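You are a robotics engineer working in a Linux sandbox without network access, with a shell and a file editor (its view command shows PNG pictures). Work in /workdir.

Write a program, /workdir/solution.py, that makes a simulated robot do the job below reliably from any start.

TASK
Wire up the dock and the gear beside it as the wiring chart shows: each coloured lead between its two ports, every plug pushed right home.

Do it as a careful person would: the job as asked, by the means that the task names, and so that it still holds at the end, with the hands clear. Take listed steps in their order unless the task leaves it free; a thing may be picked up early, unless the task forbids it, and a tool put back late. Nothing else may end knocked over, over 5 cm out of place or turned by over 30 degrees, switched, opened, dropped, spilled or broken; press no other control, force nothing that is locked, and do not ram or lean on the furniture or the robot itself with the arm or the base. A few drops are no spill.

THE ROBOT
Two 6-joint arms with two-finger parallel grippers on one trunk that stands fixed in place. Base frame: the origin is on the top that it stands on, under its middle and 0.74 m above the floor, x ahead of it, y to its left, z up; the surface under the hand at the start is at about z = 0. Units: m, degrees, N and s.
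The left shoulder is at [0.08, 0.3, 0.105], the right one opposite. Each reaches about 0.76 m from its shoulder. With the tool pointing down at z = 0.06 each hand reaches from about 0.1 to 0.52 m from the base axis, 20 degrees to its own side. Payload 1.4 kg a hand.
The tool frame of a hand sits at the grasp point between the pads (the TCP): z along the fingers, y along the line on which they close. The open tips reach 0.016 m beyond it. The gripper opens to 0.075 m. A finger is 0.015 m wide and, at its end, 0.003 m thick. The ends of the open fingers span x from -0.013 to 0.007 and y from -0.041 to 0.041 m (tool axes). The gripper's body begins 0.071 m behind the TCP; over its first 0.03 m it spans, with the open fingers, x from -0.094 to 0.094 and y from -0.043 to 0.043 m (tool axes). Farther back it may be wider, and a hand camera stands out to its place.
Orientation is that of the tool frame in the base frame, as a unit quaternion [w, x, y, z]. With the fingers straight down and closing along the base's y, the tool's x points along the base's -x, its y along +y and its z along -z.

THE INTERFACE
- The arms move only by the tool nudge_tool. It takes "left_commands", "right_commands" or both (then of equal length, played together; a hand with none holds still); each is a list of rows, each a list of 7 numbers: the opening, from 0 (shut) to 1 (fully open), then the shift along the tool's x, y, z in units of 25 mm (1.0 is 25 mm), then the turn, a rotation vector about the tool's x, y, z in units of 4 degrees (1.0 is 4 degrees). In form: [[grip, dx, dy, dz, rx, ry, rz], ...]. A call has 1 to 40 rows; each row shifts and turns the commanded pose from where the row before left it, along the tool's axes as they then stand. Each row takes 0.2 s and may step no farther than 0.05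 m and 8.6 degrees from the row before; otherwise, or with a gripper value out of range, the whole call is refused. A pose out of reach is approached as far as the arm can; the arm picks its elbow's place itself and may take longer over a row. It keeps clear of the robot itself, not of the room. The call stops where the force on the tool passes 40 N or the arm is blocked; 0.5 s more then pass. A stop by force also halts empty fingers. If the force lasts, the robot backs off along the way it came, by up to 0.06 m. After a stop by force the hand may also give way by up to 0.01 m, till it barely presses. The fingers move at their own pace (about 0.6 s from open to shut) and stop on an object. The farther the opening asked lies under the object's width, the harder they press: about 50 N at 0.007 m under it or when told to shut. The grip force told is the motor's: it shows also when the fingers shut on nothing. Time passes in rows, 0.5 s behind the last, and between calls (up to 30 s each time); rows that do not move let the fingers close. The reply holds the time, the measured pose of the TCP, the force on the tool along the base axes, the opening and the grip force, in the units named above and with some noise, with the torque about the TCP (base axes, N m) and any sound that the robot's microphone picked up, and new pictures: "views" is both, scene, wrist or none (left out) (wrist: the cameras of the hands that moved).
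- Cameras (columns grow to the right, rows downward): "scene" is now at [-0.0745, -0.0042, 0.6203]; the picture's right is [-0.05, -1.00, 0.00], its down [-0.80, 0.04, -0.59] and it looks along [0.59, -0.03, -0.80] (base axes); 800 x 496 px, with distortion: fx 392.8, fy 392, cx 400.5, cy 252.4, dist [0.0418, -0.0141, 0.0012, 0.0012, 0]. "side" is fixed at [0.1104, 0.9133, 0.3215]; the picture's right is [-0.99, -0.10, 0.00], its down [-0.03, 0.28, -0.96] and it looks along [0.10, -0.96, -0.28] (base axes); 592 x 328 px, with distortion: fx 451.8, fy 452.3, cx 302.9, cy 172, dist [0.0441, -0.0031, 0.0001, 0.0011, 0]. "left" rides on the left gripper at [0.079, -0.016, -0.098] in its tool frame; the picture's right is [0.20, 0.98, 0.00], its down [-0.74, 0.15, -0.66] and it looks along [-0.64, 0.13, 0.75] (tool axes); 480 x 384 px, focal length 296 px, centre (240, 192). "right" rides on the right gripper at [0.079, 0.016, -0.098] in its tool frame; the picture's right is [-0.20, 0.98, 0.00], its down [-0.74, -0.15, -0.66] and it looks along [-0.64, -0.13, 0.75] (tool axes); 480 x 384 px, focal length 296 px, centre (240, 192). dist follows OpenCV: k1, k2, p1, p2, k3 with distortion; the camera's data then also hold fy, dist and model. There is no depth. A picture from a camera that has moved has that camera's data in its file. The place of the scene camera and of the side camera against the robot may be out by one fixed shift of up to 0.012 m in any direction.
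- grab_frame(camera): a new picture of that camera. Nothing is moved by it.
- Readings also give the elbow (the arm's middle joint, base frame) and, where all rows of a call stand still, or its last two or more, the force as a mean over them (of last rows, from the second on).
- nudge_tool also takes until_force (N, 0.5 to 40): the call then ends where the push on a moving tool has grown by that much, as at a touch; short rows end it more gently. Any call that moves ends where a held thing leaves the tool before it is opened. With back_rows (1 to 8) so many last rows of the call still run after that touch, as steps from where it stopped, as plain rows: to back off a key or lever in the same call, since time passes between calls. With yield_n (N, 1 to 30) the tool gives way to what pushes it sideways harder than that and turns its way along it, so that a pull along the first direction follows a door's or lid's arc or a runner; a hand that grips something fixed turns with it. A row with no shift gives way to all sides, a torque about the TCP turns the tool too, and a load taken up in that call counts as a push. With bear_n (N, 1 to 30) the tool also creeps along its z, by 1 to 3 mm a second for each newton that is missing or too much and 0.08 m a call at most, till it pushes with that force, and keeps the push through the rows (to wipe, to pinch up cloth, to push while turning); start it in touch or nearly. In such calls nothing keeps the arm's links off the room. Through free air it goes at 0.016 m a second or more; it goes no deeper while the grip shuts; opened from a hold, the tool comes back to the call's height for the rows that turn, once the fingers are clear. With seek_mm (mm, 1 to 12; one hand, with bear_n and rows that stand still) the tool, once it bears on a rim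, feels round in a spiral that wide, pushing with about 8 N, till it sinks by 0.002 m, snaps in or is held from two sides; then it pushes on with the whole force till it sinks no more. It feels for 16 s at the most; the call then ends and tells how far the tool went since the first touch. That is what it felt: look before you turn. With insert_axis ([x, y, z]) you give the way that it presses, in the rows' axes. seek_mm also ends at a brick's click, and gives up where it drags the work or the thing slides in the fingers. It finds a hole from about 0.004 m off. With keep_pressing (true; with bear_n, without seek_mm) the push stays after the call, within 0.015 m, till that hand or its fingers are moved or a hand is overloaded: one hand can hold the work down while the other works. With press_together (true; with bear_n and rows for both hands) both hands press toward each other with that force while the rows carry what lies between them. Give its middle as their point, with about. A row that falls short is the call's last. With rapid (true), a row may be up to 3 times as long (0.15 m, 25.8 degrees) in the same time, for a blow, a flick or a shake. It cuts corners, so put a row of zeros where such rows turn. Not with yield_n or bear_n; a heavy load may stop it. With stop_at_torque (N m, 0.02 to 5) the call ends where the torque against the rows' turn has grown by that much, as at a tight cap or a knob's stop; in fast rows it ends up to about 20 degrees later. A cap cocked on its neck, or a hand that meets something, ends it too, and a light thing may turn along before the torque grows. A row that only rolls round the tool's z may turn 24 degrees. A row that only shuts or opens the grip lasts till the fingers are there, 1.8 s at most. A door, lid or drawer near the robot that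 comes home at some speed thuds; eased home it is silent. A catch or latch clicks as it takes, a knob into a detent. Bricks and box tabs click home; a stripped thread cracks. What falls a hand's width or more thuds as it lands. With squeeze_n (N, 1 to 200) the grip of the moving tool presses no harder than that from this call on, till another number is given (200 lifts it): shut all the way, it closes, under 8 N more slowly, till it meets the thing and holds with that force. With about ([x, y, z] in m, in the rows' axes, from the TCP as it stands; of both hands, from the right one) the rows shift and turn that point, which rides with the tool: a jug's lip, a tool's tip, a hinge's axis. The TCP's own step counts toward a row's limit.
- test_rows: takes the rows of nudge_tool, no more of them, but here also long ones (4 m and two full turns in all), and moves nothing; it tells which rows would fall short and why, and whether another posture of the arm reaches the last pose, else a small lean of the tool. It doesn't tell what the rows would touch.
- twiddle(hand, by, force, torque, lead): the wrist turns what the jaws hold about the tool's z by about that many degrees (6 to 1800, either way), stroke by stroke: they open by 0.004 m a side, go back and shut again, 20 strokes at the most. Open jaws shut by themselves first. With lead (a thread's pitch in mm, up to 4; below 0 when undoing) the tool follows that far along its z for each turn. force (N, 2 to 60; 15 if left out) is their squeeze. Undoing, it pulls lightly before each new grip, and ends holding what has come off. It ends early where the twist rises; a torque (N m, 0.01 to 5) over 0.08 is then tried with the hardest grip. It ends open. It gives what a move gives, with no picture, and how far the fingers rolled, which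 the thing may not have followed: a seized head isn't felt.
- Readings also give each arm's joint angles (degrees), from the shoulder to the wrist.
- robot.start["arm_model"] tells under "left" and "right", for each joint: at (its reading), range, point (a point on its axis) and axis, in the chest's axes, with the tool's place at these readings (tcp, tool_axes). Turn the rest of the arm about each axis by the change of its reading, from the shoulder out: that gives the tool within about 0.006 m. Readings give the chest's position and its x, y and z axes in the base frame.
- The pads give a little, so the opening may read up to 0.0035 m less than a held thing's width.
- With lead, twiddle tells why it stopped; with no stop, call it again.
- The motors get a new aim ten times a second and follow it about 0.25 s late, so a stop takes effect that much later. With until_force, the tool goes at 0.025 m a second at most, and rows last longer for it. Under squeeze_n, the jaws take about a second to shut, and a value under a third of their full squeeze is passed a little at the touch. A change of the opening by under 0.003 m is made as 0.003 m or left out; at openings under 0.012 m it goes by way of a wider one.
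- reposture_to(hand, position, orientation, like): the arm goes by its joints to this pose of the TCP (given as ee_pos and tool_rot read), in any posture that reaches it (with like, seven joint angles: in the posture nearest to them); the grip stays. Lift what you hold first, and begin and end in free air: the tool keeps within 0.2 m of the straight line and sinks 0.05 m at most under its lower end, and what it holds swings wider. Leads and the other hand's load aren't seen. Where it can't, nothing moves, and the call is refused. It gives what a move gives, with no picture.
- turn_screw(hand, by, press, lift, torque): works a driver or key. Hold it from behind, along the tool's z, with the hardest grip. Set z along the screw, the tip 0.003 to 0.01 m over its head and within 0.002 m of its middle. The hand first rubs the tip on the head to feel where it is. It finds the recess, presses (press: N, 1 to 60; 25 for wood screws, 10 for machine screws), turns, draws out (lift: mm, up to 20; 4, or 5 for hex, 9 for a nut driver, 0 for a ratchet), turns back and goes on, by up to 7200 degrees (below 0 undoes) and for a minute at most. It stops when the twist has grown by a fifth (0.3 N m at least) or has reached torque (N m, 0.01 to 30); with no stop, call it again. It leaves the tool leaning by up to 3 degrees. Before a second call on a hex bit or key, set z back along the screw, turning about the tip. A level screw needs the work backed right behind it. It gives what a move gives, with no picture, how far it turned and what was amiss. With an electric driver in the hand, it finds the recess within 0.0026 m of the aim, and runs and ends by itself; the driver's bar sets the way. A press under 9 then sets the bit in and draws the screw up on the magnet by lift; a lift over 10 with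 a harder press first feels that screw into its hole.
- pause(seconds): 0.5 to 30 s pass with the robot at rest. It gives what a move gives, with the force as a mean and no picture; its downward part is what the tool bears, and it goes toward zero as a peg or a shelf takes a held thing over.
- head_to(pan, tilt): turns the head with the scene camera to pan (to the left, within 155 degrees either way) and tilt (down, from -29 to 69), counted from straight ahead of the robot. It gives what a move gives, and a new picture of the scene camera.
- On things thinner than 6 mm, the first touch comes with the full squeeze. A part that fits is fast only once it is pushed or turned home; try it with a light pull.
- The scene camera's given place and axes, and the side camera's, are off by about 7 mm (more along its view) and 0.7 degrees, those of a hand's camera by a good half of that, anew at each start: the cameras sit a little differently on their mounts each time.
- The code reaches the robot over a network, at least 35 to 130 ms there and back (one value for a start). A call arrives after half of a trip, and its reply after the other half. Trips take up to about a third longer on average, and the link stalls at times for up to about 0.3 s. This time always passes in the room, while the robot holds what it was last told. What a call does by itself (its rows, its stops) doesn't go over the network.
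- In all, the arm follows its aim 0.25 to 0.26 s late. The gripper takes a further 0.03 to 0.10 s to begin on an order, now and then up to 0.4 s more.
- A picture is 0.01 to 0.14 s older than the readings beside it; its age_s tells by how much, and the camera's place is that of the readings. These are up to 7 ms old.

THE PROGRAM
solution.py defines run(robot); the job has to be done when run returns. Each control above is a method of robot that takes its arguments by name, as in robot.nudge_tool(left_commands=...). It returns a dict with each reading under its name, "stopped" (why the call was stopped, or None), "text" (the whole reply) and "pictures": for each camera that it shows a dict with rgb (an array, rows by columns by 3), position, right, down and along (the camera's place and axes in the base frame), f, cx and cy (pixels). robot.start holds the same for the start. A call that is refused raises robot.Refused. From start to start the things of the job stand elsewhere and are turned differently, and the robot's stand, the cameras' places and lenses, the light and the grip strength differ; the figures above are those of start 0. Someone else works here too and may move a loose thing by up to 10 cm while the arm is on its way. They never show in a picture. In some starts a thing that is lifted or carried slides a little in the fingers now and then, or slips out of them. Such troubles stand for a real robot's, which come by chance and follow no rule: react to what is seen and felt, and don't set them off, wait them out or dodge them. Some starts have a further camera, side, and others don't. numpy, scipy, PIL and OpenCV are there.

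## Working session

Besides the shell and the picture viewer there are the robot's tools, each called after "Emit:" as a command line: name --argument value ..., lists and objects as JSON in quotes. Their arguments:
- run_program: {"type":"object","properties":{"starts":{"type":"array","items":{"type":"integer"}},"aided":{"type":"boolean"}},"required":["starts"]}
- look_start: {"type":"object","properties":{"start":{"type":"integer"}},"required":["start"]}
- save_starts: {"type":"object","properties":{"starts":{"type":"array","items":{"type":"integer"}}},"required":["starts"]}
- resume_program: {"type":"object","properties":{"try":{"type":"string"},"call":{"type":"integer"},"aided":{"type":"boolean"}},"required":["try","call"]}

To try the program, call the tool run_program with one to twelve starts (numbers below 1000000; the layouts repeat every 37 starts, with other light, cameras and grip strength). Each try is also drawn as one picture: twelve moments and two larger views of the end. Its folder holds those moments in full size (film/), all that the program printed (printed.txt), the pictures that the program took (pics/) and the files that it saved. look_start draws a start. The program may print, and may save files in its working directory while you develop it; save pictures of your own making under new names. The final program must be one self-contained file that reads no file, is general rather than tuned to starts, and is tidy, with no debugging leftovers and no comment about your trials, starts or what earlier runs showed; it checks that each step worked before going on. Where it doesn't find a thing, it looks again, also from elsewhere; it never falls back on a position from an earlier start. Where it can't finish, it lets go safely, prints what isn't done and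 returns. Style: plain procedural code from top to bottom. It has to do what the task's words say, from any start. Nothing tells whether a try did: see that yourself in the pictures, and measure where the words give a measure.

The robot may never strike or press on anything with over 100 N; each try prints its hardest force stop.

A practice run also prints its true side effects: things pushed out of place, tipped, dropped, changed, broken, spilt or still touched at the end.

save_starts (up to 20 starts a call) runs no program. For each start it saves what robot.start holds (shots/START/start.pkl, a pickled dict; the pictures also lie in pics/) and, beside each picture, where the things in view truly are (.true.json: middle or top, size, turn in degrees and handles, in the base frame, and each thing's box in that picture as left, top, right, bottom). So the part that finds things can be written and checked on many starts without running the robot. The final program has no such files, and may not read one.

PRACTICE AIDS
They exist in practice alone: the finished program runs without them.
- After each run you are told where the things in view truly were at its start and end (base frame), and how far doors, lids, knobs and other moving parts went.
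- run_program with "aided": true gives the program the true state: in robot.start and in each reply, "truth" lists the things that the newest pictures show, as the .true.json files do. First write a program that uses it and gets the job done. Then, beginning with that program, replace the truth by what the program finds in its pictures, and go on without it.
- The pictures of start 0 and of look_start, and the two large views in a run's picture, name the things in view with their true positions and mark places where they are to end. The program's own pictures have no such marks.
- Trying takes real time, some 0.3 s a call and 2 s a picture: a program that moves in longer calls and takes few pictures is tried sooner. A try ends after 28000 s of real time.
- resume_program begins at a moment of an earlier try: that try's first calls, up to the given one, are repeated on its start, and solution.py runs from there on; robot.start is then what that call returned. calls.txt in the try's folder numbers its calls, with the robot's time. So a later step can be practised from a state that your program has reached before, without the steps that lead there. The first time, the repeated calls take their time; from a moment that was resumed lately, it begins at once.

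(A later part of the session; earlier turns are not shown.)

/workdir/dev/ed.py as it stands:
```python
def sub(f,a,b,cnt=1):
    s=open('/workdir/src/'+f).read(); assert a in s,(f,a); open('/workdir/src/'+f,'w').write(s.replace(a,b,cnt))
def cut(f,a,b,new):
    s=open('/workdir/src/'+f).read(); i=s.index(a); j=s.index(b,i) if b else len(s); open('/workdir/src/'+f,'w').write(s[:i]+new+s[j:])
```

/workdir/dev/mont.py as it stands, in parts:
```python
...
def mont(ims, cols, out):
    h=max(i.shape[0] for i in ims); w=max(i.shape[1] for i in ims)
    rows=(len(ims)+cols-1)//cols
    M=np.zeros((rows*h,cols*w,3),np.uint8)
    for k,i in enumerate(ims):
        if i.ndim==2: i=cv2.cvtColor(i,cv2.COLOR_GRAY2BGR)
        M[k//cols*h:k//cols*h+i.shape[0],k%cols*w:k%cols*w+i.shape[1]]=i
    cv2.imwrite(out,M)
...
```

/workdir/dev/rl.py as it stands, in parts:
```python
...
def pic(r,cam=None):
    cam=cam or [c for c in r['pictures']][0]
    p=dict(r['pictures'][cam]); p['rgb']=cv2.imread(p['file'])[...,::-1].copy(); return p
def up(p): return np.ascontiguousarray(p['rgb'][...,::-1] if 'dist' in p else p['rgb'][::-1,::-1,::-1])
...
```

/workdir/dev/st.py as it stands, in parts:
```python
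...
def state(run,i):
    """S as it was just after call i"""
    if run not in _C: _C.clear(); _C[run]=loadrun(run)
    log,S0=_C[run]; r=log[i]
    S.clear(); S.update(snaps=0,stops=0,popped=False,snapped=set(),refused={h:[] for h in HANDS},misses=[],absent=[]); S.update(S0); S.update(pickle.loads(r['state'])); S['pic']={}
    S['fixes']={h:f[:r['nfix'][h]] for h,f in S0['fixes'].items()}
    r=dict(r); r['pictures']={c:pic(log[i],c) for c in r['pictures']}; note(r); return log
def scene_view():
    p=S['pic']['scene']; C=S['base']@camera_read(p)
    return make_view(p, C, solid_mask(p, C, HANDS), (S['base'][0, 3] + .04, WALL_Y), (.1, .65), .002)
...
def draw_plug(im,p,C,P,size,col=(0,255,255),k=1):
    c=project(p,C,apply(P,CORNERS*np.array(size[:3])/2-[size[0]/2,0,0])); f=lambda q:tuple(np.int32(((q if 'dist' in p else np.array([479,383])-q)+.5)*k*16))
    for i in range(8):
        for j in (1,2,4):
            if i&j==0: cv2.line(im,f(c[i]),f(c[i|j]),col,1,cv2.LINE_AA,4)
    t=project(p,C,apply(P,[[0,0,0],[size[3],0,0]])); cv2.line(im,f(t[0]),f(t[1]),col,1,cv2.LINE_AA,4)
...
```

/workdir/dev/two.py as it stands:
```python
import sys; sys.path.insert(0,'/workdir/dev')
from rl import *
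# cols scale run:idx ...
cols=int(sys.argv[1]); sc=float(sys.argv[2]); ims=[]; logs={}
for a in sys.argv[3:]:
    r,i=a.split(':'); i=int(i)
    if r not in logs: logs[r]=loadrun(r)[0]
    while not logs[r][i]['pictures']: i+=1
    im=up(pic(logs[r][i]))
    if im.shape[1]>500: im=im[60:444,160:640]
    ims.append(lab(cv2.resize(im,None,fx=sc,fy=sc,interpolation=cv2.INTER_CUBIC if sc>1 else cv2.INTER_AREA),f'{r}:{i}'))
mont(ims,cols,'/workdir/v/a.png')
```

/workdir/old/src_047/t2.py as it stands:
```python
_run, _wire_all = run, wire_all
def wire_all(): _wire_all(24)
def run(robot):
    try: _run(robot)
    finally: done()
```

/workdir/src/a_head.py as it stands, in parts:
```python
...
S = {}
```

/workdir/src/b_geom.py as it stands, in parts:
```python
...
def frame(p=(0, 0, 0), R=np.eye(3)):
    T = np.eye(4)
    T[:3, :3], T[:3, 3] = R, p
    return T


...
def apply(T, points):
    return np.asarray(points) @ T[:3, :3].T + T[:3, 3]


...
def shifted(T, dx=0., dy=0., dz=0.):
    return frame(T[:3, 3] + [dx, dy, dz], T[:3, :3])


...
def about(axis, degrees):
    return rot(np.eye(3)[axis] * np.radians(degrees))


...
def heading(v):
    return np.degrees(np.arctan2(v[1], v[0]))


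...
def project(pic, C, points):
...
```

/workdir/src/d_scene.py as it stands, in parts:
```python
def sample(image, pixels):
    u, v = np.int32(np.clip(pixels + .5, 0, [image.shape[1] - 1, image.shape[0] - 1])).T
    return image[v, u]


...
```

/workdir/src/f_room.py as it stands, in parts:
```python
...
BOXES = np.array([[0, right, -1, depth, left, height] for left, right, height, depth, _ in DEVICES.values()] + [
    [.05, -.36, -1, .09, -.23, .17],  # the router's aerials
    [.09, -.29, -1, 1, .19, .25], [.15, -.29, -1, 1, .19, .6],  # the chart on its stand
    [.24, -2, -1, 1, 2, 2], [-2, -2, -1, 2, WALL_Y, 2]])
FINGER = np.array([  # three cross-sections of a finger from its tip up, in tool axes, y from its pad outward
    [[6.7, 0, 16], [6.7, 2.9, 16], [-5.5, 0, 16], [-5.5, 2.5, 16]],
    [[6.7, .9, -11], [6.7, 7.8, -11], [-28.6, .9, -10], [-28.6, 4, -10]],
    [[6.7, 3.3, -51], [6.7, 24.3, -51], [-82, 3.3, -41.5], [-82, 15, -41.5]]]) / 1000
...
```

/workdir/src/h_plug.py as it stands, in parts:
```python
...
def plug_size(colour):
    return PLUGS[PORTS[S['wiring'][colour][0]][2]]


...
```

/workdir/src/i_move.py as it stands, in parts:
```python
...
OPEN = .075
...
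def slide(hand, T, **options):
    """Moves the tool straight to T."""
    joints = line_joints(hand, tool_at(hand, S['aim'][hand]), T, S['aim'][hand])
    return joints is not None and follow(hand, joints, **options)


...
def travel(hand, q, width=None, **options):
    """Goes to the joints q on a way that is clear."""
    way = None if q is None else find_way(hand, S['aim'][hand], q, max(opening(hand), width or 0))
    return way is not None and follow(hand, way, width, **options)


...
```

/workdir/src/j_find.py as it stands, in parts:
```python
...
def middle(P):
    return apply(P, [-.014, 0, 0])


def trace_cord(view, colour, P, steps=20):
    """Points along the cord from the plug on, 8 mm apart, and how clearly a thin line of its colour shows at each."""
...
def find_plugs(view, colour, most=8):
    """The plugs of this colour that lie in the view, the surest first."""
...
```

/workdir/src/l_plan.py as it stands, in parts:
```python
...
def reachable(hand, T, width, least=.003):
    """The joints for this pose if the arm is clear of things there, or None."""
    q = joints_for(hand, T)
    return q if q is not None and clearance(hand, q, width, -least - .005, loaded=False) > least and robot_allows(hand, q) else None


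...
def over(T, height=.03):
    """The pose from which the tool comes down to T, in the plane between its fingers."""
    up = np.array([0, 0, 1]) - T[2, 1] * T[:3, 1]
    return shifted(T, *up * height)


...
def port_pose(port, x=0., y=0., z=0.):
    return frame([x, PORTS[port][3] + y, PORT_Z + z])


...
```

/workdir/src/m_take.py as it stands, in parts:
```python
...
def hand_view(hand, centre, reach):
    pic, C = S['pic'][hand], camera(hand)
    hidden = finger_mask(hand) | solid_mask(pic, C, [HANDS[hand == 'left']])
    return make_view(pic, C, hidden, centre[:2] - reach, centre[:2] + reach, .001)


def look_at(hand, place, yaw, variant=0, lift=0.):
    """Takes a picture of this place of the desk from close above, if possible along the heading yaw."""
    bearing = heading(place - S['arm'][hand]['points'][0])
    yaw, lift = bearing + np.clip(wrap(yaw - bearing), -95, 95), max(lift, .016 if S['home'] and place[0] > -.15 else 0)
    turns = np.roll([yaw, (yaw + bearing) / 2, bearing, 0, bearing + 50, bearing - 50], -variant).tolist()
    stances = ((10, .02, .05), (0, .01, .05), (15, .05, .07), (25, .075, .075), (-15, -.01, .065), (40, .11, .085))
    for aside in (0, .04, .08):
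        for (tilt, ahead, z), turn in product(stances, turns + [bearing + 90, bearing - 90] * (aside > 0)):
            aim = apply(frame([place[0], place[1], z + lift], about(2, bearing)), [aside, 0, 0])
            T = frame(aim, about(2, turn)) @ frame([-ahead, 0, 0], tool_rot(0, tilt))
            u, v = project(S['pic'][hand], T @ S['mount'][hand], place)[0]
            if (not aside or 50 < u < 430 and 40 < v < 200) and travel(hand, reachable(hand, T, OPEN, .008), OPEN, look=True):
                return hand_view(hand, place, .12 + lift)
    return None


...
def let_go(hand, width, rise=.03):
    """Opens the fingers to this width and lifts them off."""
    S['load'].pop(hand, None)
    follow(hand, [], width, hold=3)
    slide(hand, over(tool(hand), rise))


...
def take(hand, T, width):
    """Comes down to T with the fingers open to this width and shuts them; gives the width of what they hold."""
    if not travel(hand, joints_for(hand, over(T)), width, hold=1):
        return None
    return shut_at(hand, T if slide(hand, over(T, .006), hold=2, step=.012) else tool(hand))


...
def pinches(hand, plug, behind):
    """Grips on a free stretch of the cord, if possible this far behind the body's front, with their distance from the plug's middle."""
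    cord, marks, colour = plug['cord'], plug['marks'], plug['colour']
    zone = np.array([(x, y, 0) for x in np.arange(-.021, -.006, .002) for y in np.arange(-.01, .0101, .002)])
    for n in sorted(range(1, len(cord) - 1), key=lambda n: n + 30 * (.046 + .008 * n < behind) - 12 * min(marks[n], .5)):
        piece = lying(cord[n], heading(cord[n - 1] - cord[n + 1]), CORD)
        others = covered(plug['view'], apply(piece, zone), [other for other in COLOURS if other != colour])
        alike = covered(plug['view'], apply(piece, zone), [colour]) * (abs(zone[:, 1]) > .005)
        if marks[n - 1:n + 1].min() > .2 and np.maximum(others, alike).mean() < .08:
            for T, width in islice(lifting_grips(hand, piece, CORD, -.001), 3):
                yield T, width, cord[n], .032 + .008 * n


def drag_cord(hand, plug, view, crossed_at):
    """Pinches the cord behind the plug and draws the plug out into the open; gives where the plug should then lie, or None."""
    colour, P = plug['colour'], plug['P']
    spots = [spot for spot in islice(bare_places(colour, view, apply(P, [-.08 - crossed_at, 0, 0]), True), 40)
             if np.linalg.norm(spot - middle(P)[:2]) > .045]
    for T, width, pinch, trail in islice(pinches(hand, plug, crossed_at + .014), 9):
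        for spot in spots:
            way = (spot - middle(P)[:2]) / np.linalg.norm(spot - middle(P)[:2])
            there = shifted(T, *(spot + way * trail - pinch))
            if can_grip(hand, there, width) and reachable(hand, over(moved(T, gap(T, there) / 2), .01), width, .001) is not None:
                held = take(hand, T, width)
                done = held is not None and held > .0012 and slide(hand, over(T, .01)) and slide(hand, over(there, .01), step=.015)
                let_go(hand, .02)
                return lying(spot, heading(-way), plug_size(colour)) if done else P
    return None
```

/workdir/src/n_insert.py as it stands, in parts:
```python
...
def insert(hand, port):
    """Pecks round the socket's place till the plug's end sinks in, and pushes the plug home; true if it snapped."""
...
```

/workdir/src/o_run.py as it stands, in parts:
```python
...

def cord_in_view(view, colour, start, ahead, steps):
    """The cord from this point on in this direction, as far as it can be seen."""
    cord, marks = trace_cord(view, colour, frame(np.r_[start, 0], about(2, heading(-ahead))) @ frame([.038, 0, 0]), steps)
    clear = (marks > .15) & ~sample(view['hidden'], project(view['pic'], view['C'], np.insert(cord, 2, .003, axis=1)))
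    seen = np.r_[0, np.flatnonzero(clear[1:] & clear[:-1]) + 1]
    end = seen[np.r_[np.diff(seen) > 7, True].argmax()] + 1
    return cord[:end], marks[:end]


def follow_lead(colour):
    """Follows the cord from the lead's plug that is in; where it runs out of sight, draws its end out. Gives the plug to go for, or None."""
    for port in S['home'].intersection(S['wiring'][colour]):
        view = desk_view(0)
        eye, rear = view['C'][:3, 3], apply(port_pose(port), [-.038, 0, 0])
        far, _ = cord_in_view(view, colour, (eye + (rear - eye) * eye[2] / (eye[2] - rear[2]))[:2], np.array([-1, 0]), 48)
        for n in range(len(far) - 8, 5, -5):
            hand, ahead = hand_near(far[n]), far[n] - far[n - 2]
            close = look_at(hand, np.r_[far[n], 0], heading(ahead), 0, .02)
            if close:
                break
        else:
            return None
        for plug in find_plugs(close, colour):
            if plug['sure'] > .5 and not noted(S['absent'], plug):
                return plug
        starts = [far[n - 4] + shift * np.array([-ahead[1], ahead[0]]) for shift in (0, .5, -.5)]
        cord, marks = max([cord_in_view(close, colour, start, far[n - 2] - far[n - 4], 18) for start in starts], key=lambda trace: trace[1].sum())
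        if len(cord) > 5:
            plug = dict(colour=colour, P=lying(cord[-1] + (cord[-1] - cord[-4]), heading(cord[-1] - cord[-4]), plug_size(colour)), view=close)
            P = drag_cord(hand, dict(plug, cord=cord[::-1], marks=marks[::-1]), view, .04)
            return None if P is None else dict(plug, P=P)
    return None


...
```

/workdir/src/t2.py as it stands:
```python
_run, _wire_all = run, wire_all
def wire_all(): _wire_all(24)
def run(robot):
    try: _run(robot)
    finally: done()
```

View /workdir/v/a.png

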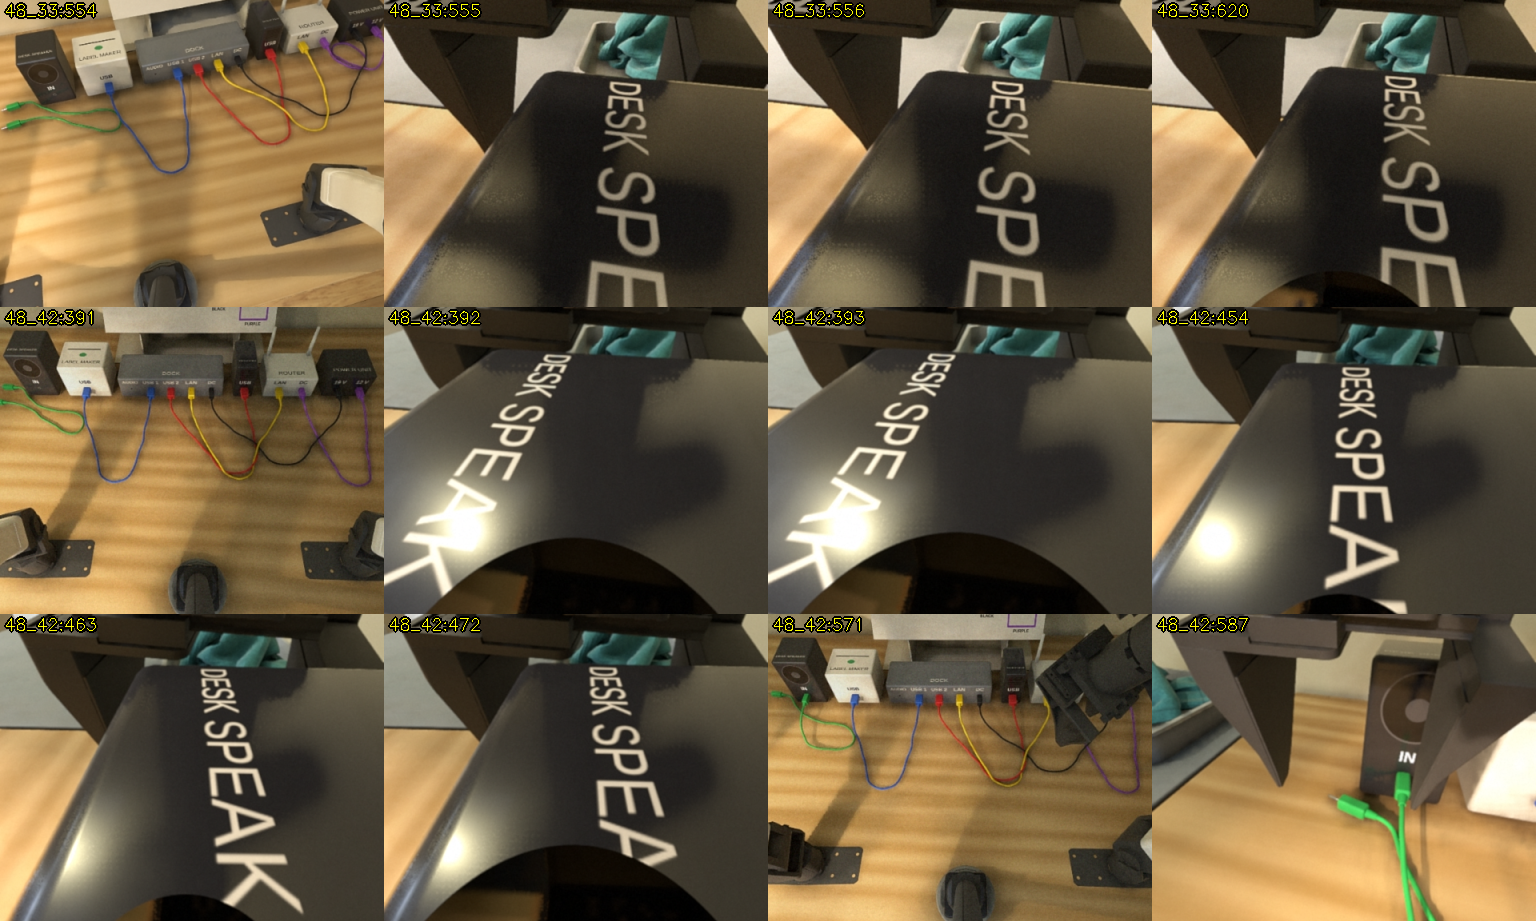

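```bash
cd /workdir && python - <<'E'
exec(open('/workdir/dev/ed.py').read())
sub('m_take.py','''def look_at(hand, place, yaw, variant=0, lift=0.):''','''def in_sight(eye, place):
    """True if no device stands between the eye and this place."""
    ray = np.linspace(eye, place, 30)[:22, None]
    return not ((ray > BOXES[:, :3] - .006) & (ray < BOXES[:, 3:] + .006)).all(2).any()


def look_at(hand, place, yaw, variant=0, lift=0.):''')
sub('m_take.py','''            u, v = project(S['pic'][hand], T @ S['mount'][hand], place)[0]
            if (not aside or 50 < u < 430 and 40 < v < 200) and travel(hand, reachable(hand, T, OPEN, .008), OPEN, look=True):
''','''            C = T @ S['mount'][hand]
            u, v = project(S['pic'][hand], C, place)[0]
            shown = in_sight(C[:3, 3], place) and (not aside or 50 < u < 430 and 40 < v < 200)
            if shown and travel(hand, reachable(hand, T, OPEN, .008), OPEN, look=True):
''')
E
rm -f v/a.png; cat dev/q6.py; python dev/q6.py 48_63:715:black 48_63:720:black 48_63:820:black 48_63:990:black
```

```text
exec(open('/workdir/dev/st.py').read())
ims=[]
for a in sys.argv[1:]:
    run,i,col=a.split(':'); i=int(i); log=state(run,i)
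    while 'scene' not in log[i]['pictures']: i-=1
    state(run,i); v=scene_view(); m=colour_maps(v['pic'])[col]
    F=find_plugs(v,col); print(a,i,[(desc(p['P'])[:32],round(float(p['sure']),2)) for p in F])
    im=up(v['pic']).copy(); mm=np.uint8(np.dstack([m*255,m*255,np.maximum(m*255,v['hidden']*90)]))
    for p in F: draw_plug(im,v['pic'],v['C'],p['P'],plug_size(col))
    ims+=[lab(im[100:,40:760].copy(),a),mm[100:,40:760].copy()]
mont(ims,2,'/workdir/v/a.png')
48_63:715:black 715 []
48_63:720:black 720 []
48_63:820:black 820 []
48_63:990:black 990 [('[105.4 635.7   6.5] yaw 10.7 pit', 0.37)]
```

View /workdir/v/a.png

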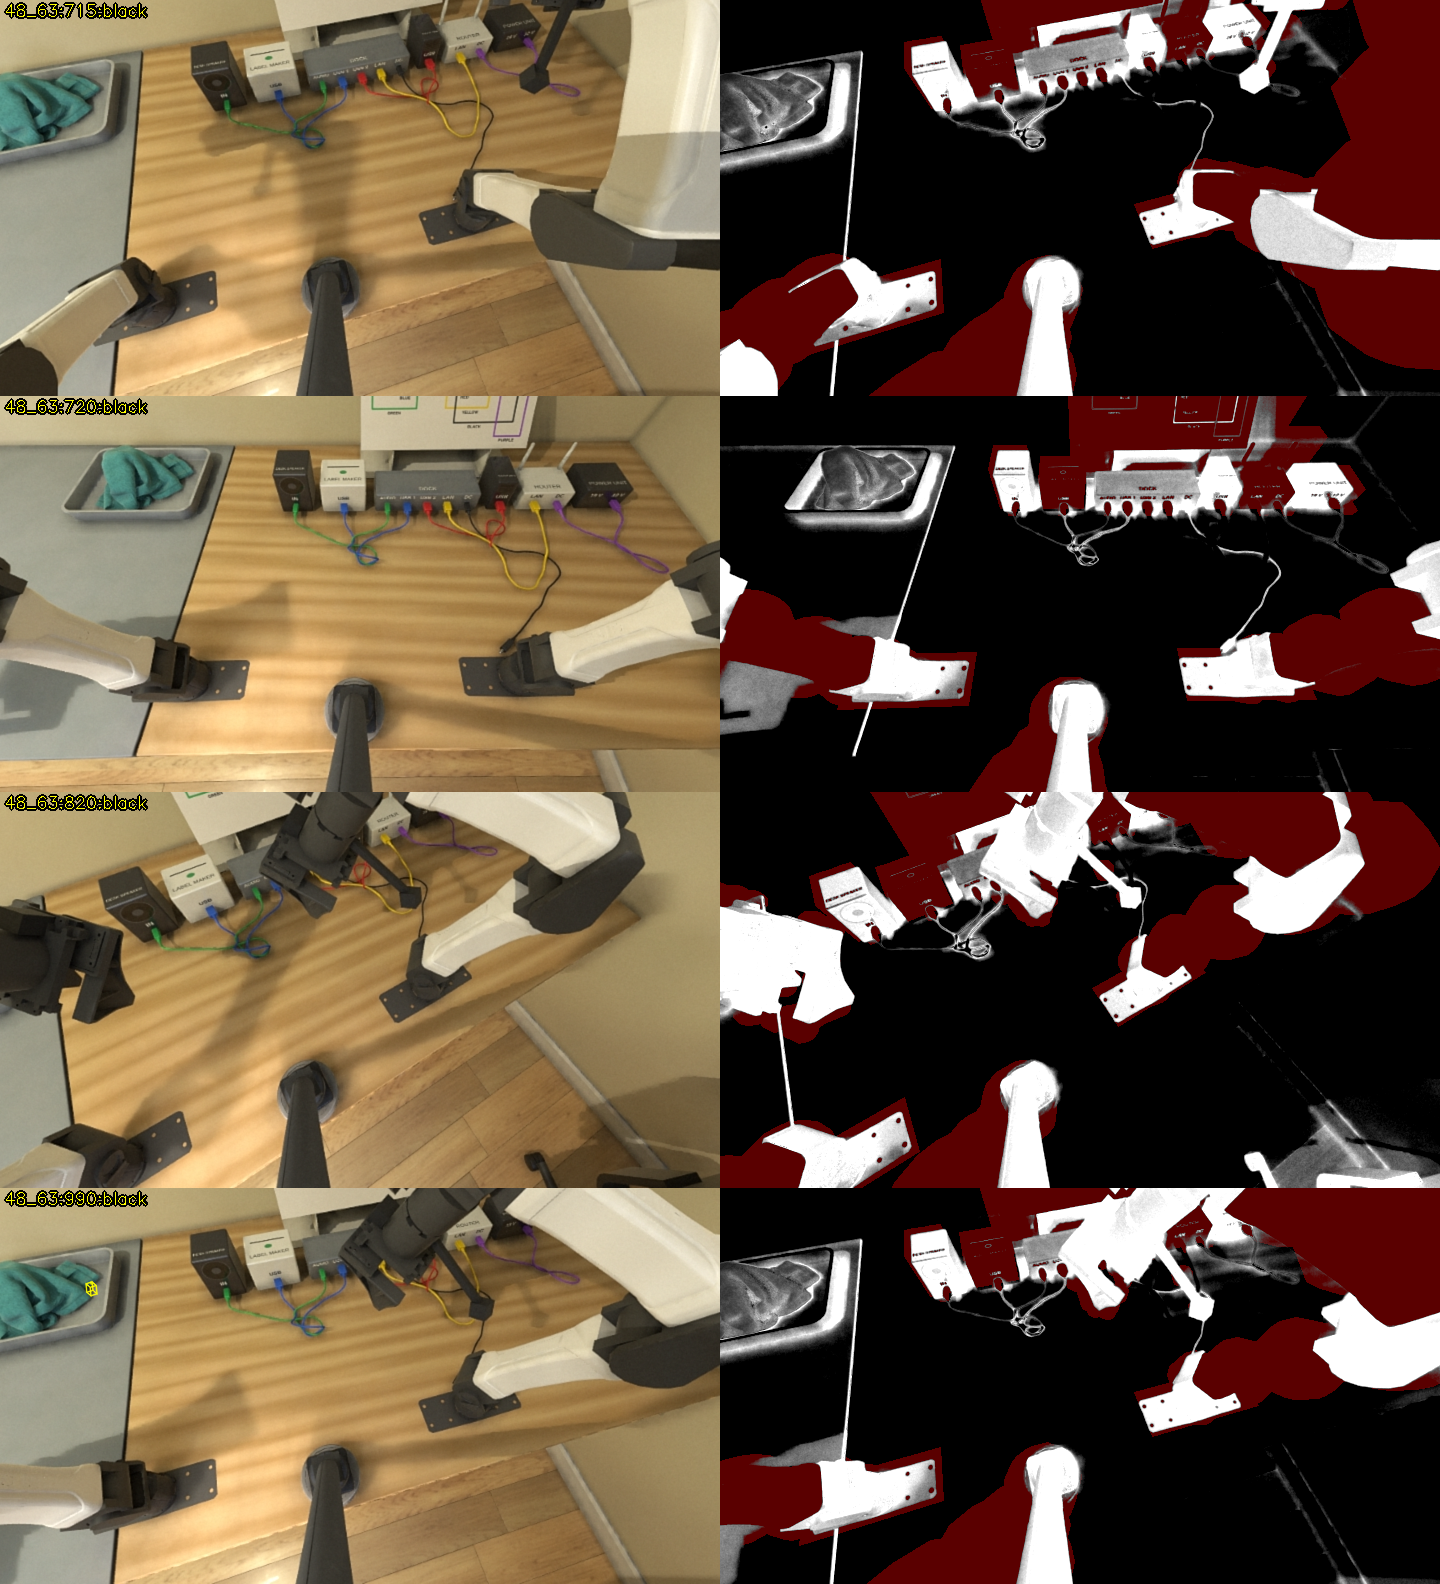

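```bash
cd /workdir && W=150 ./lg 48_63 715 726; W=150 ./lg 48_63 820 826; cat > dev/q12.py <<'E'
exec(open('/workdir/dev/st.py').read())
run,col,port=sys.argv[1],sys.argv[2],int(sys.argv[3]); ims=[]
for i in map(int,sys.argv[4:]):
    log=state(run,i); j=i
    while 'scene' not in log[j]['pictures']: j-=1
    state(run,j); view=scene_view()
    eye, rear = view['C'][:3, 3], apply(port_pose(port), [-.038, 0, 0])
    far, mk = cord_in_view(view, col, (eye + (rear - eye) * eye[2] / (eye[2] - rear[2]))[:2], np.array([-1, 0]), 48)
    print(i,j,len(far),far[-1],mk.round(1))
    im=up(view['pic']).copy()
    for p in project(view['pic'],view['C'],np.insert(far,2,.003,axis=1)): cv2.circle(im,tuple(np.int32(p)),1,(0,255,255),-1)
    ims.append(lab(im[100:484,220:700].copy(),str(j)))
    k=i
    while not log[k]['pictures']: k-=1
    if k>j: ims.append(lab(up(pic(log[k])),str(k)))
mont(ims,4,'/workdir/v/a.png')
E
rm -f v/a.png; python dev/q12.py 48_63 black 6 725 825 995 1070 1258
```

```text
715 choose_plug -> None None
720 choose_plug -> None None
725 follow_lead black -> None
820 choose_plug -> None None
825 follow_lead black -> None
725 725 1 [-0.0197 -0.1141] [0.1]
825 825 1 [-0.0197 -0.1141] [0.]
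995 995 1 [-0.0197 -0.1141] [0.1]
1070 1070 1 [-0.0197 -0.1141] [0.]
1258 1254 48 [-0.2683 -0.1959] [ 0.1  0.4  0.5  0.5  0.6  0.6  0.6  0.6  0.5  0.3  0.1  0.  -0.   0.   0.3  0.5  0.5  0.5  0.5  0.5  0.5  0.5  0.6  0.6  0.6  0.6  0.5  0.1  0.2  0.6  0.6  0.5  0.5
  0.5  0.5  0.5  0.5  0.5  0.5  0.6  0.6  0.7  0.6  0.6  0.5  0.6  0.6  0.6]
```

View /workdir/v/a.png

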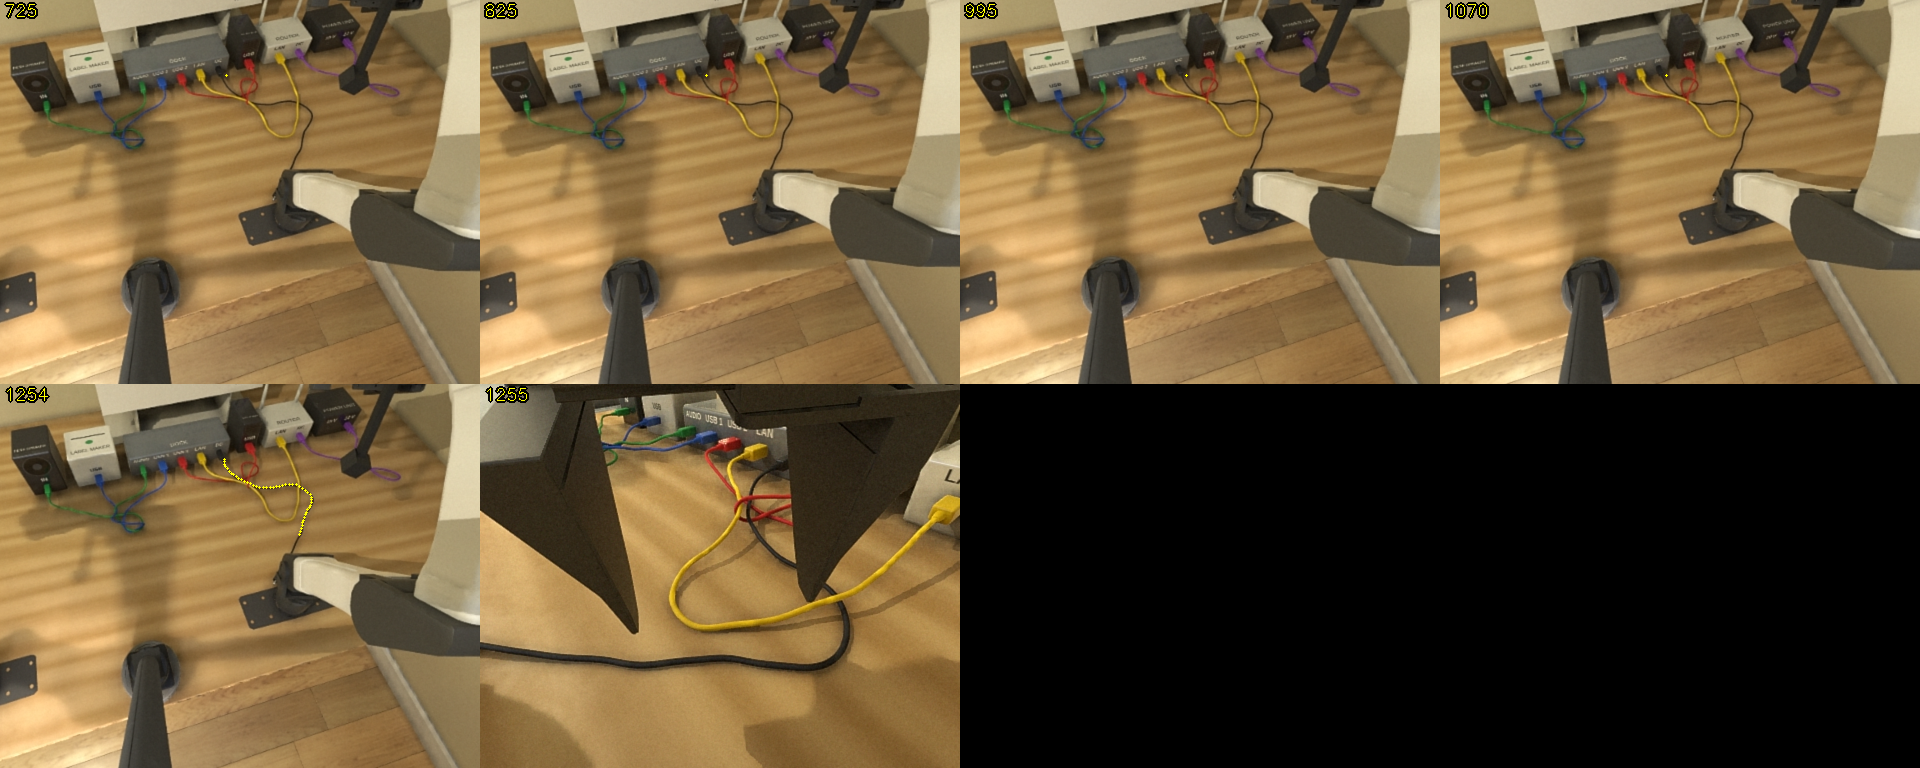

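```bash
cd /workdir && python - <<'E'
exec(open('/workdir/dev/ed.py').read())
cut('o_run.py','def cord_in_view(','def follow_lead(','''def cord_in_view(view, colour, near, ahead, steps):
    """The cord that runs in this direction from near this point on, as far as it can be seen."""
    traces = []
    for x, y in product((.038, .023), np.linspace(-.012, .012, 7)):
        cord, marks = trace_cord(view, colour, frame(np.r_[near, 0], about(2, heading(-ahead))) @ frame([x, y, 0]), steps)
        clear = (marks > .15) & ~sample(view['hidden'], project(view['pic'], view['C'], np.insert(cord, 2, .003, axis=1)))
        seen = np.r_[0, np.flatnonzero(clear[1:] & clear[:-1]) + 1]
        end = seen[np.r_[np.diff(seen) > 7, True].argmax()] + 1
        traces.append((cord[:end], marks[:end]))
    return max(traces, key=lambda trace: trace[1].sum())


''')
sub('o_run.py','''        starts = [far[n - 4] + shift * np.array([-ahead[1], ahead[0]]) for shift in (0, .5, -.5)]
        cord, marks = max([cord_in_view(close, colour, start, far[n - 2] - far[n - 4], 18) for start in starts], key=lambda trace: trace[1].sum())
''','''        cord, marks = cord_in_view(close, colour, far[n - 4], far[n - 2] - far[n - 4], 18)
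''')
sub('o_run.py',"np.array([-1, 0]), 48)","np.array([-1, 0]), 52)")
E
python dev/q12.py 48_63 black 6 725 825 995 1070 | cut -c1-60; W=170 ./lg 48_45 65 94; W=170 ./lg 48_45 151 186;  W=170 ./lg 48_37 131 150
cat > dev/q13.py <<'E'
exec(open('/workdir/dev/st.py').read())
ims=[]
for a in sys.argv[1:]:
    run,i,col,x,y=a.split(':'); i=int(i); log=state(run,i)
    while not log[i]['pictures']: i-=1
    state(run,i); h=list(log[i]['pictures'])[0]; v=hand_view(h,np.array([float(x),float(y),0]),.12)
    F=find_plugs(v,col); p=min(F,key=lambda p:np.linalg.norm(middle(p['P'])[:2]-[float(x),float(y)]))
    im=cv2.resize(up(v['pic']),None,fx=1.5,fy=1.5,interpolation=cv2.INTER_CUBIC); f=lambda q:tuple(np.int32((np.array([479,383])-q+.5)*1.5))
    draw_plug(im,v['pic'],v['C'],p['P'],plug_size(col),k=1.5)
    for q in project(v['pic'],v['C'],np.insert(p['cord'],2,.003,axis=1)): cv2.circle(im,f(q),2,(0,255,255),-1)
    for T,w,c,tr in islice(pinches(h,p,.014),3):
        print(a,'pinch',c,round(tr,3),'w',round(w,4),'z',T[:3,2],'p',T[:3,3])
    for T,w,c,tr in islice(pinches(h,p,.014),1):
        for s in (1,-1):
            for q in project(v['pic'],v['C'],apply(T,(FINGER[0]+[0,w/2,0])*[1,s,1])): cv2.circle(im,f(q),2,(0,0,255),-1)
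    ims.append(lab(im,a))
mont(ims,2,'/workdir/v/a.png')
E
rm -f v/a.png; python dev/q13.py 48_45:72:purple:-.005:-.21 48_45:176:purple:-.005:-.21 48_37:141:red:-.02:-.03 48_36:397:green:-.015:.22
```

```text
725 725 48 [-0.28   -0.1831] [ 0.5  0.5  0.5  0.5  0.6  0.6 
  0.5  0.6  0.6  0.5  0.6  0.7  0.6  0.6  0.6  0.5  0.5  0.5
825 825 48 [-0.2799 -0.1825] [0.5 0.5 0.5 0.5 0.5 0.6 0.5 0.
 0.5 0.5 0.6 0.6 0.6 0.6]
995 995 48 [-0.2801 -0.1834] [0.5 0.5 0.5 0.5 0.6 0.6 0.5 0.
 0.5 0.6 0.6 0.6 0.6 0.6]
1070 1070 48 [-0.2807 -0.1828] [0.5 0.5 0.5 0.5 0.5 0.5 0.4 
 0.5 0.6 0.5 0.6 0.6 0.6]
65 choose_plug -> purple [-11.8 -192.4 6.5] yaw 81.4 sure 0.85 [11]
66 look_closely right -> purple [-5.5 -198 6.5] yaw 85.4 sure 0.96 clutter 0
66 pass_on right 0 -> None
69 take right 0.0114 -> 0.0000 off [-6.2 -0.2 3.1] F [-3 2 1]
71 drag_cord right 0 -> [-5.5 -198 6.5] yaw 85.4
72 look_closely right -> purple [-5.5 -197.5 6.5] yaw 86.5 sure 0.98 clutter 0
72 pass_on right 1 -> None
76 take right 0.0115 -> 0.0000 off [0.3 0.9 2.4] F [-5 2 4]
78 drag_cord right 0 -> [-5.5 -197.5 6.5] yaw 86.5
79 look_closely right -> purple [-6 -197.2 6.5] yaw 90.2 sure 0.97 clutter 0
79 pass_on right 2 -> None
83 take right 0.0114 -> 0.0000 off [0.2 0.6 2.1] F [-1 -0 3]
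85 drag_cord right 0 -> [-6 -197.2 6.5] yaw 90.2
86 look_closely right -> purple [-6 -195.8 6.5] yaw 90.4 sure 0.98 clutter 0
86 pass_on right 3 -> None
90 take right 0.0114 -> 0.0000 off [1.5 1 3.1] F [-0 -2 4]
92 drag_cord right 0 -> [-6 -195.8 6.5] yaw 90.4
93 look_closely right -> purple [-5.9 -197.3 6.5] yaw 90.8 sure 0.97 clutter 0
93 pass_on right 4 -> None
151 choose_plug -> purple [12 -332.7 6.5] yaw -1.1 sure 0.67 [11]
153 look_closely right -> purple [-5.7 -199.8 6.5] yaw 84.1 sure 0.96 clutter 0
158 take right 0.0254 -> 0.0000 off [-1.1 0.7 5.6] F [-9 -0 13]
158 carry right 0.0254 -> False
160 pass_on right 1 -> None
163 take right 0.0114 -> 0.0022 off [-6 0.1 3.4] F [-3 1 1]
165 >> stopped in row 2 (right hand): the held thing left the tool; the commanded pose is now the measured one
167 drag_cord right 0 -> [-5.7 -199.8 6.5] yaw 84.1
168 look_closely right -> purple [-7 -201.7 6.5] yaw 82.6 sure 1.01 clutter 0
173 take right 0.0254 -> 0.0000 off [1.7 -1.8 6.6] F [-5 -2 10]
173 carry right 0.0254 -> False
173 take_in_two_grips right 0.0254 -> None [-77.4 -230.7 6.5] yaw 72.0 off [68.9 36.8 9.5]
176 look_closely right -> purple [-8.7 -202.5 6.5] yaw 81.5 sure 1.05 clutter 0
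180 take right 0.0155 -> 0.0027 off [-3.3 0.3 0.5] F [-5 1 6]
184 drag_cord right 0 -> [-71.4 -272.5 6.5] yaw 42.8
185 look_closely right -> purple [-112.4 -251.7 6.5] yaw 89.9 sure 1.13 clutter 0
131 choose_plug -> red [-24.7 -30.2 6] yaw 107.8 sure 0.67 [7]
132 look_closely right -> red [-19.9 -19.7 6] yaw 110.3 sure 0.95 clutter 0
132 pass_on right 0 -> None
136 take right 0.0115 -> 0.0010 off [-0.6 0.5 2.3] F [-7 -5 7]
138 drag_cord right 0 -> [-19.9 -19.7 6] yaw 110.3
141 look_closely left -> red [-21.6 -20.2 6] yaw 113.5 sure 1.01 clutter 0
141 pass_on left 1 -> None
145 take left 0.0115 -> 0.0000 off [1.1 -0.9 3.8] F [1 -2 8]
147 drag_cord left 0 -> [-21.6 -20.2 6] yaw 113.5
148 look_closely left -> red [-21.5 -16.6 6] yaw 108.6 sure 1.02 clutter 0
48_45:72:purple:-.005:-.21 pinch [-0.0099 -0.2908] 0.08 w 0.0115 z [ 0.4136  0.2841 -0.865 ] p [-0.0163 -0.2926  0.0163]
48_45:72:purple:-.005:-.21 pinch [-0.0099 -0.2908] 0.08 w 0.0114 z [ 0.5495  0.0061 -0.8355] p [-0.0187 -0.2902  0.0155]
48_45:72:purple:-.005:-.21 pinch [-0.0099 -0.2908] 0.08 w 0.0114 z [ 0.5238 -0.1663 -0.8355] p [-0.0185 -0.2888  0.0155]
48_45:176:purple:-.005:-.21 pinch [-0.0143 -0.2641] 0.048 w 0.0155 z [ 0.3783 -0.1266 -0.917 ] p [-0.0202 -0.2628  0.0161]
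48_45:176:purple:-.005:-.21 pinch [-0.0143 -0.2641] 0.048 w 0.0155 z [ 0.309  -0.4567 -0.8343] p [-0.0202 -0.2601  0.0169]
48_45:176:purple:-.005:-.21 pinch [-0.0143 -0.2641] 0.048 w 0.0115 z [ 0.3783 -0.1266 -0.917 ] p [-0.0202 -0.2628  0.0161]
48_37:141:red:-.02:-.03 pinch [-0.0114 -0.1073] 0.08 w 0.0115 z [ 0.5229  0.1748 -0.8343] p [-0.0186 -0.1069  0.0169]
48_37:141:red:-.02:-.03 pinch [-0.0114 -0.1073] 0.08 w 0.0154 z [ 0.6418  0.1018 -0.7601] p [-0.0211 -0.1053  0.0162]
48_37:141:red:-.02:-.03 pinch [-0.0114 -0.1073] 0.08 w 0.0114 z [ 0.4167 -0.3582 -0.8355] p [-0.0186 -0.1021  0.0155]
48_36:397:green:-.015:.22 pinch [-0.0131  0.1877] 0.04 w 0.0115 z [ 0.5011 -0.0256 -0.865 ] p [-0.0193  0.1902  0.0163]
48_36:397:green:-.015:.22 pinch [-0.0131  0.1877] 0.04 w 0.0154 z [ 0.6018 -0.1294 -0.7881] p [-0.0212  0.1922  0.0156]
48_36:397:green:-.015:.22 pinch [-0.0131  0.1877] 0.04 w 0.0114 z [ 0.6018 -0.1294 -0.7881] p [-0.0212  0.1922  0.0156]
```

View /workdir/v/a.png

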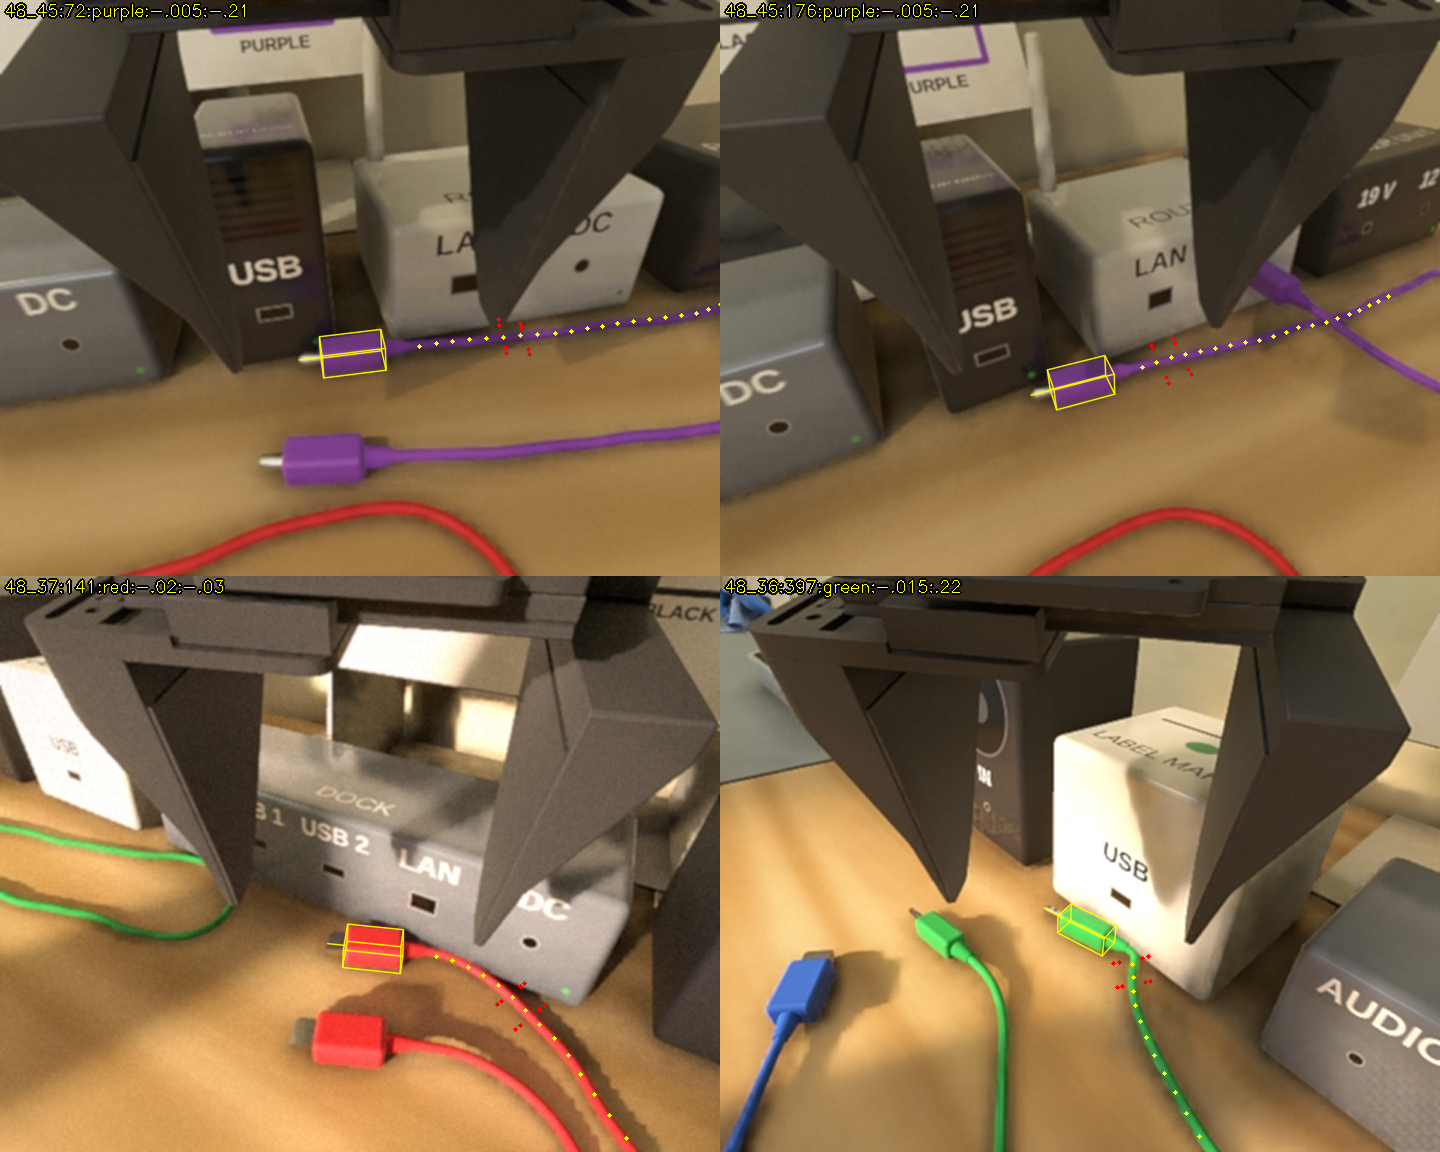

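```bash
cd /workdir && python - <<'E'
exec(open('/workdir/dev/ed.py').read())
sub('m_take.py','''    for n in sorted(range(1, len(cord) - 1), key=lambda n: n + 30 * (.046 + .008 * n < behind) - 12 * min(marks[n], .5)):
''','''    awkward = 300 * np.maximum(0, cord[:, 0] + .03) - 12 * np.minimum(marks, .5)
    for n in sorted(range(1, len(cord) - 1), key=lambda n: n + 30 * (.046 + .008 * n < behind) + awkward[n]):
''')
sub('m_take.py','''def drag_cord(''','''def pinch_cord(hand, T, width):
    """Shuts the fingertips on the cord at T, pressed to the desk the more the hand leans; true if they hold it."""
    for deeper in .005 * abs(T[2, 1]) + np.array([0, .003]):
        held = take(hand, shifted(T, dz=-deeper), width)
        if held is None or held > .0012:
            return held is not None
        let_go(hand, width)
    return False


def drag_cord(''')
sub('m_take.py','''                held = take(hand, T, width)
                done = held is not None and held > .0012 and slide(hand, over(T, .01)) and slide(hand, over(there, .01), step=.015)
''','''                done = pinch_cord(hand, T, width) and slide(hand, over(T, .01)) and slide(hand, over(there, .01), step=.015)
''')
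E
./mk t2.py; W=200 ./lg 48_63 450 530 | cut -c1-150 | head -50; rm -f v/a.png; python dev/two.py 4 .8 48_63:449 48_63:451 48_63:461 48_63:470 48_63:477 48_63:498 48_63:527 48_63:653
```

```text
450 choose_plug -> green [-166.7 142 6] yaw -147.6 sure 0.66 [0, 2]
451 look_closely left -> green [-160.3 144.1 6] yaw -152.2 sure 0.55 clutter 50x4x8x12x47
455 take left 0.0150 -> 0.0052 off [2.2 -2.6 3.6] F [3 -4 10]
459 drag_cord left 0.0490 -> [-129 224.4 6] yaw -104.4
460 >> heard: pop
461 look_closely left -> green [-106.5 204.6 6] yaw -134.2 sure 0.51 clutter 0x-3x0x75
465 take left 0.0150 -> 0.0040 off [1.3 0.1 1.7] F [-2 -2 5]
469 drag_cord left 0.0030 -> [-85.6 250.6 6] yaw -107.1
470 look_closely left -> green [-81.1 259.7 6] yaw -109.0 sure 0.59 clutter 0x52x56
474 take left 0.0230 -> 0.0040 off [-0.7 0.6 -0.9] F [3 -3 3]
474 carry left 0.0230 -> False
474 take_in_two_grips left 0.0230 -> None [-101.5 226 6] yaw -90.0 off [24.5 16.1 -0.2]
477 look_closely left -> green [-66.3 305.6 6] yaw 73.2 sure 0.76 clutter 0x-9x-5
481 take left 0.0230 -> 0.0044 off [0.2 1.4 -1.1] F [-4 1 3]
481 carry left 0.0230 -> False
481 take_in_two_grips left 0.0230 -> None [-77.2 377.3 6] yaw 72.0 off [14.3 -61.3 -0.5]
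484 look_closely left -> green [-62.6 314.8 6] yaw 74.7 sure 0.47 clutter 0x-5x-1
488 take left 0.0230 -> 0.0026 off [-0.2 -0.7 0.3] F [-2 1 3]
488 carry left 0.0230 -> False
488 take_in_two_grips left 0.0230 -> None [-77.2 385.3 6] yaw 72.0 off [18.1 -62.3 0.9]
491 look_closely left -> green [-65.8 313.1 6] yaw 72.6 sure 0.84 clutter 0x-1x2x6x99
495 take left 0.0230 -> 0.0026 off [-0.6 0.2 -1.2] F [1 -2 6]
495 carry left 0.0230 -> False
495 take_in_two_grips left 0.0230 -> None [-77.2 383.3 6] yaw 72.0 off [13.9 -60.9 -0.6]
498 look_closely left -> green [-68.1 310.7 6] yaw 72.5 sure 0.87 clutter 0x-6x-2x1x6x97
502 take left 0.0230 -> 0.0032 off [0.8 -0.1 -1] F [-5 3 0]
502 carry left 0.0230 -> False
502 take_in_two_grips left 0.0230 -> None [-77.2 381.3 6] yaw 72.0 off [13 -61.7 -0.4]
512 look_at_port 1 -> inf
513 look_at_port 1 True -> inf
516 look_at_port 3 -> -0.0004
517 look_at_port 4 -> -0.0001
518 look_at_port 5 -> -0.0003
519 look_at_port 6 -> 0.0003
520 look_at_port 7 -> -0.0004
521 look_at_port 8 -> -0.0003
522 look_at_port 9 -> -0.0005
523 look_at_port 11 -> -0.0008
528 choose_plug -> blue [-23.5 306.4 6] yaw -1.9 sure 0.73 [1]
```

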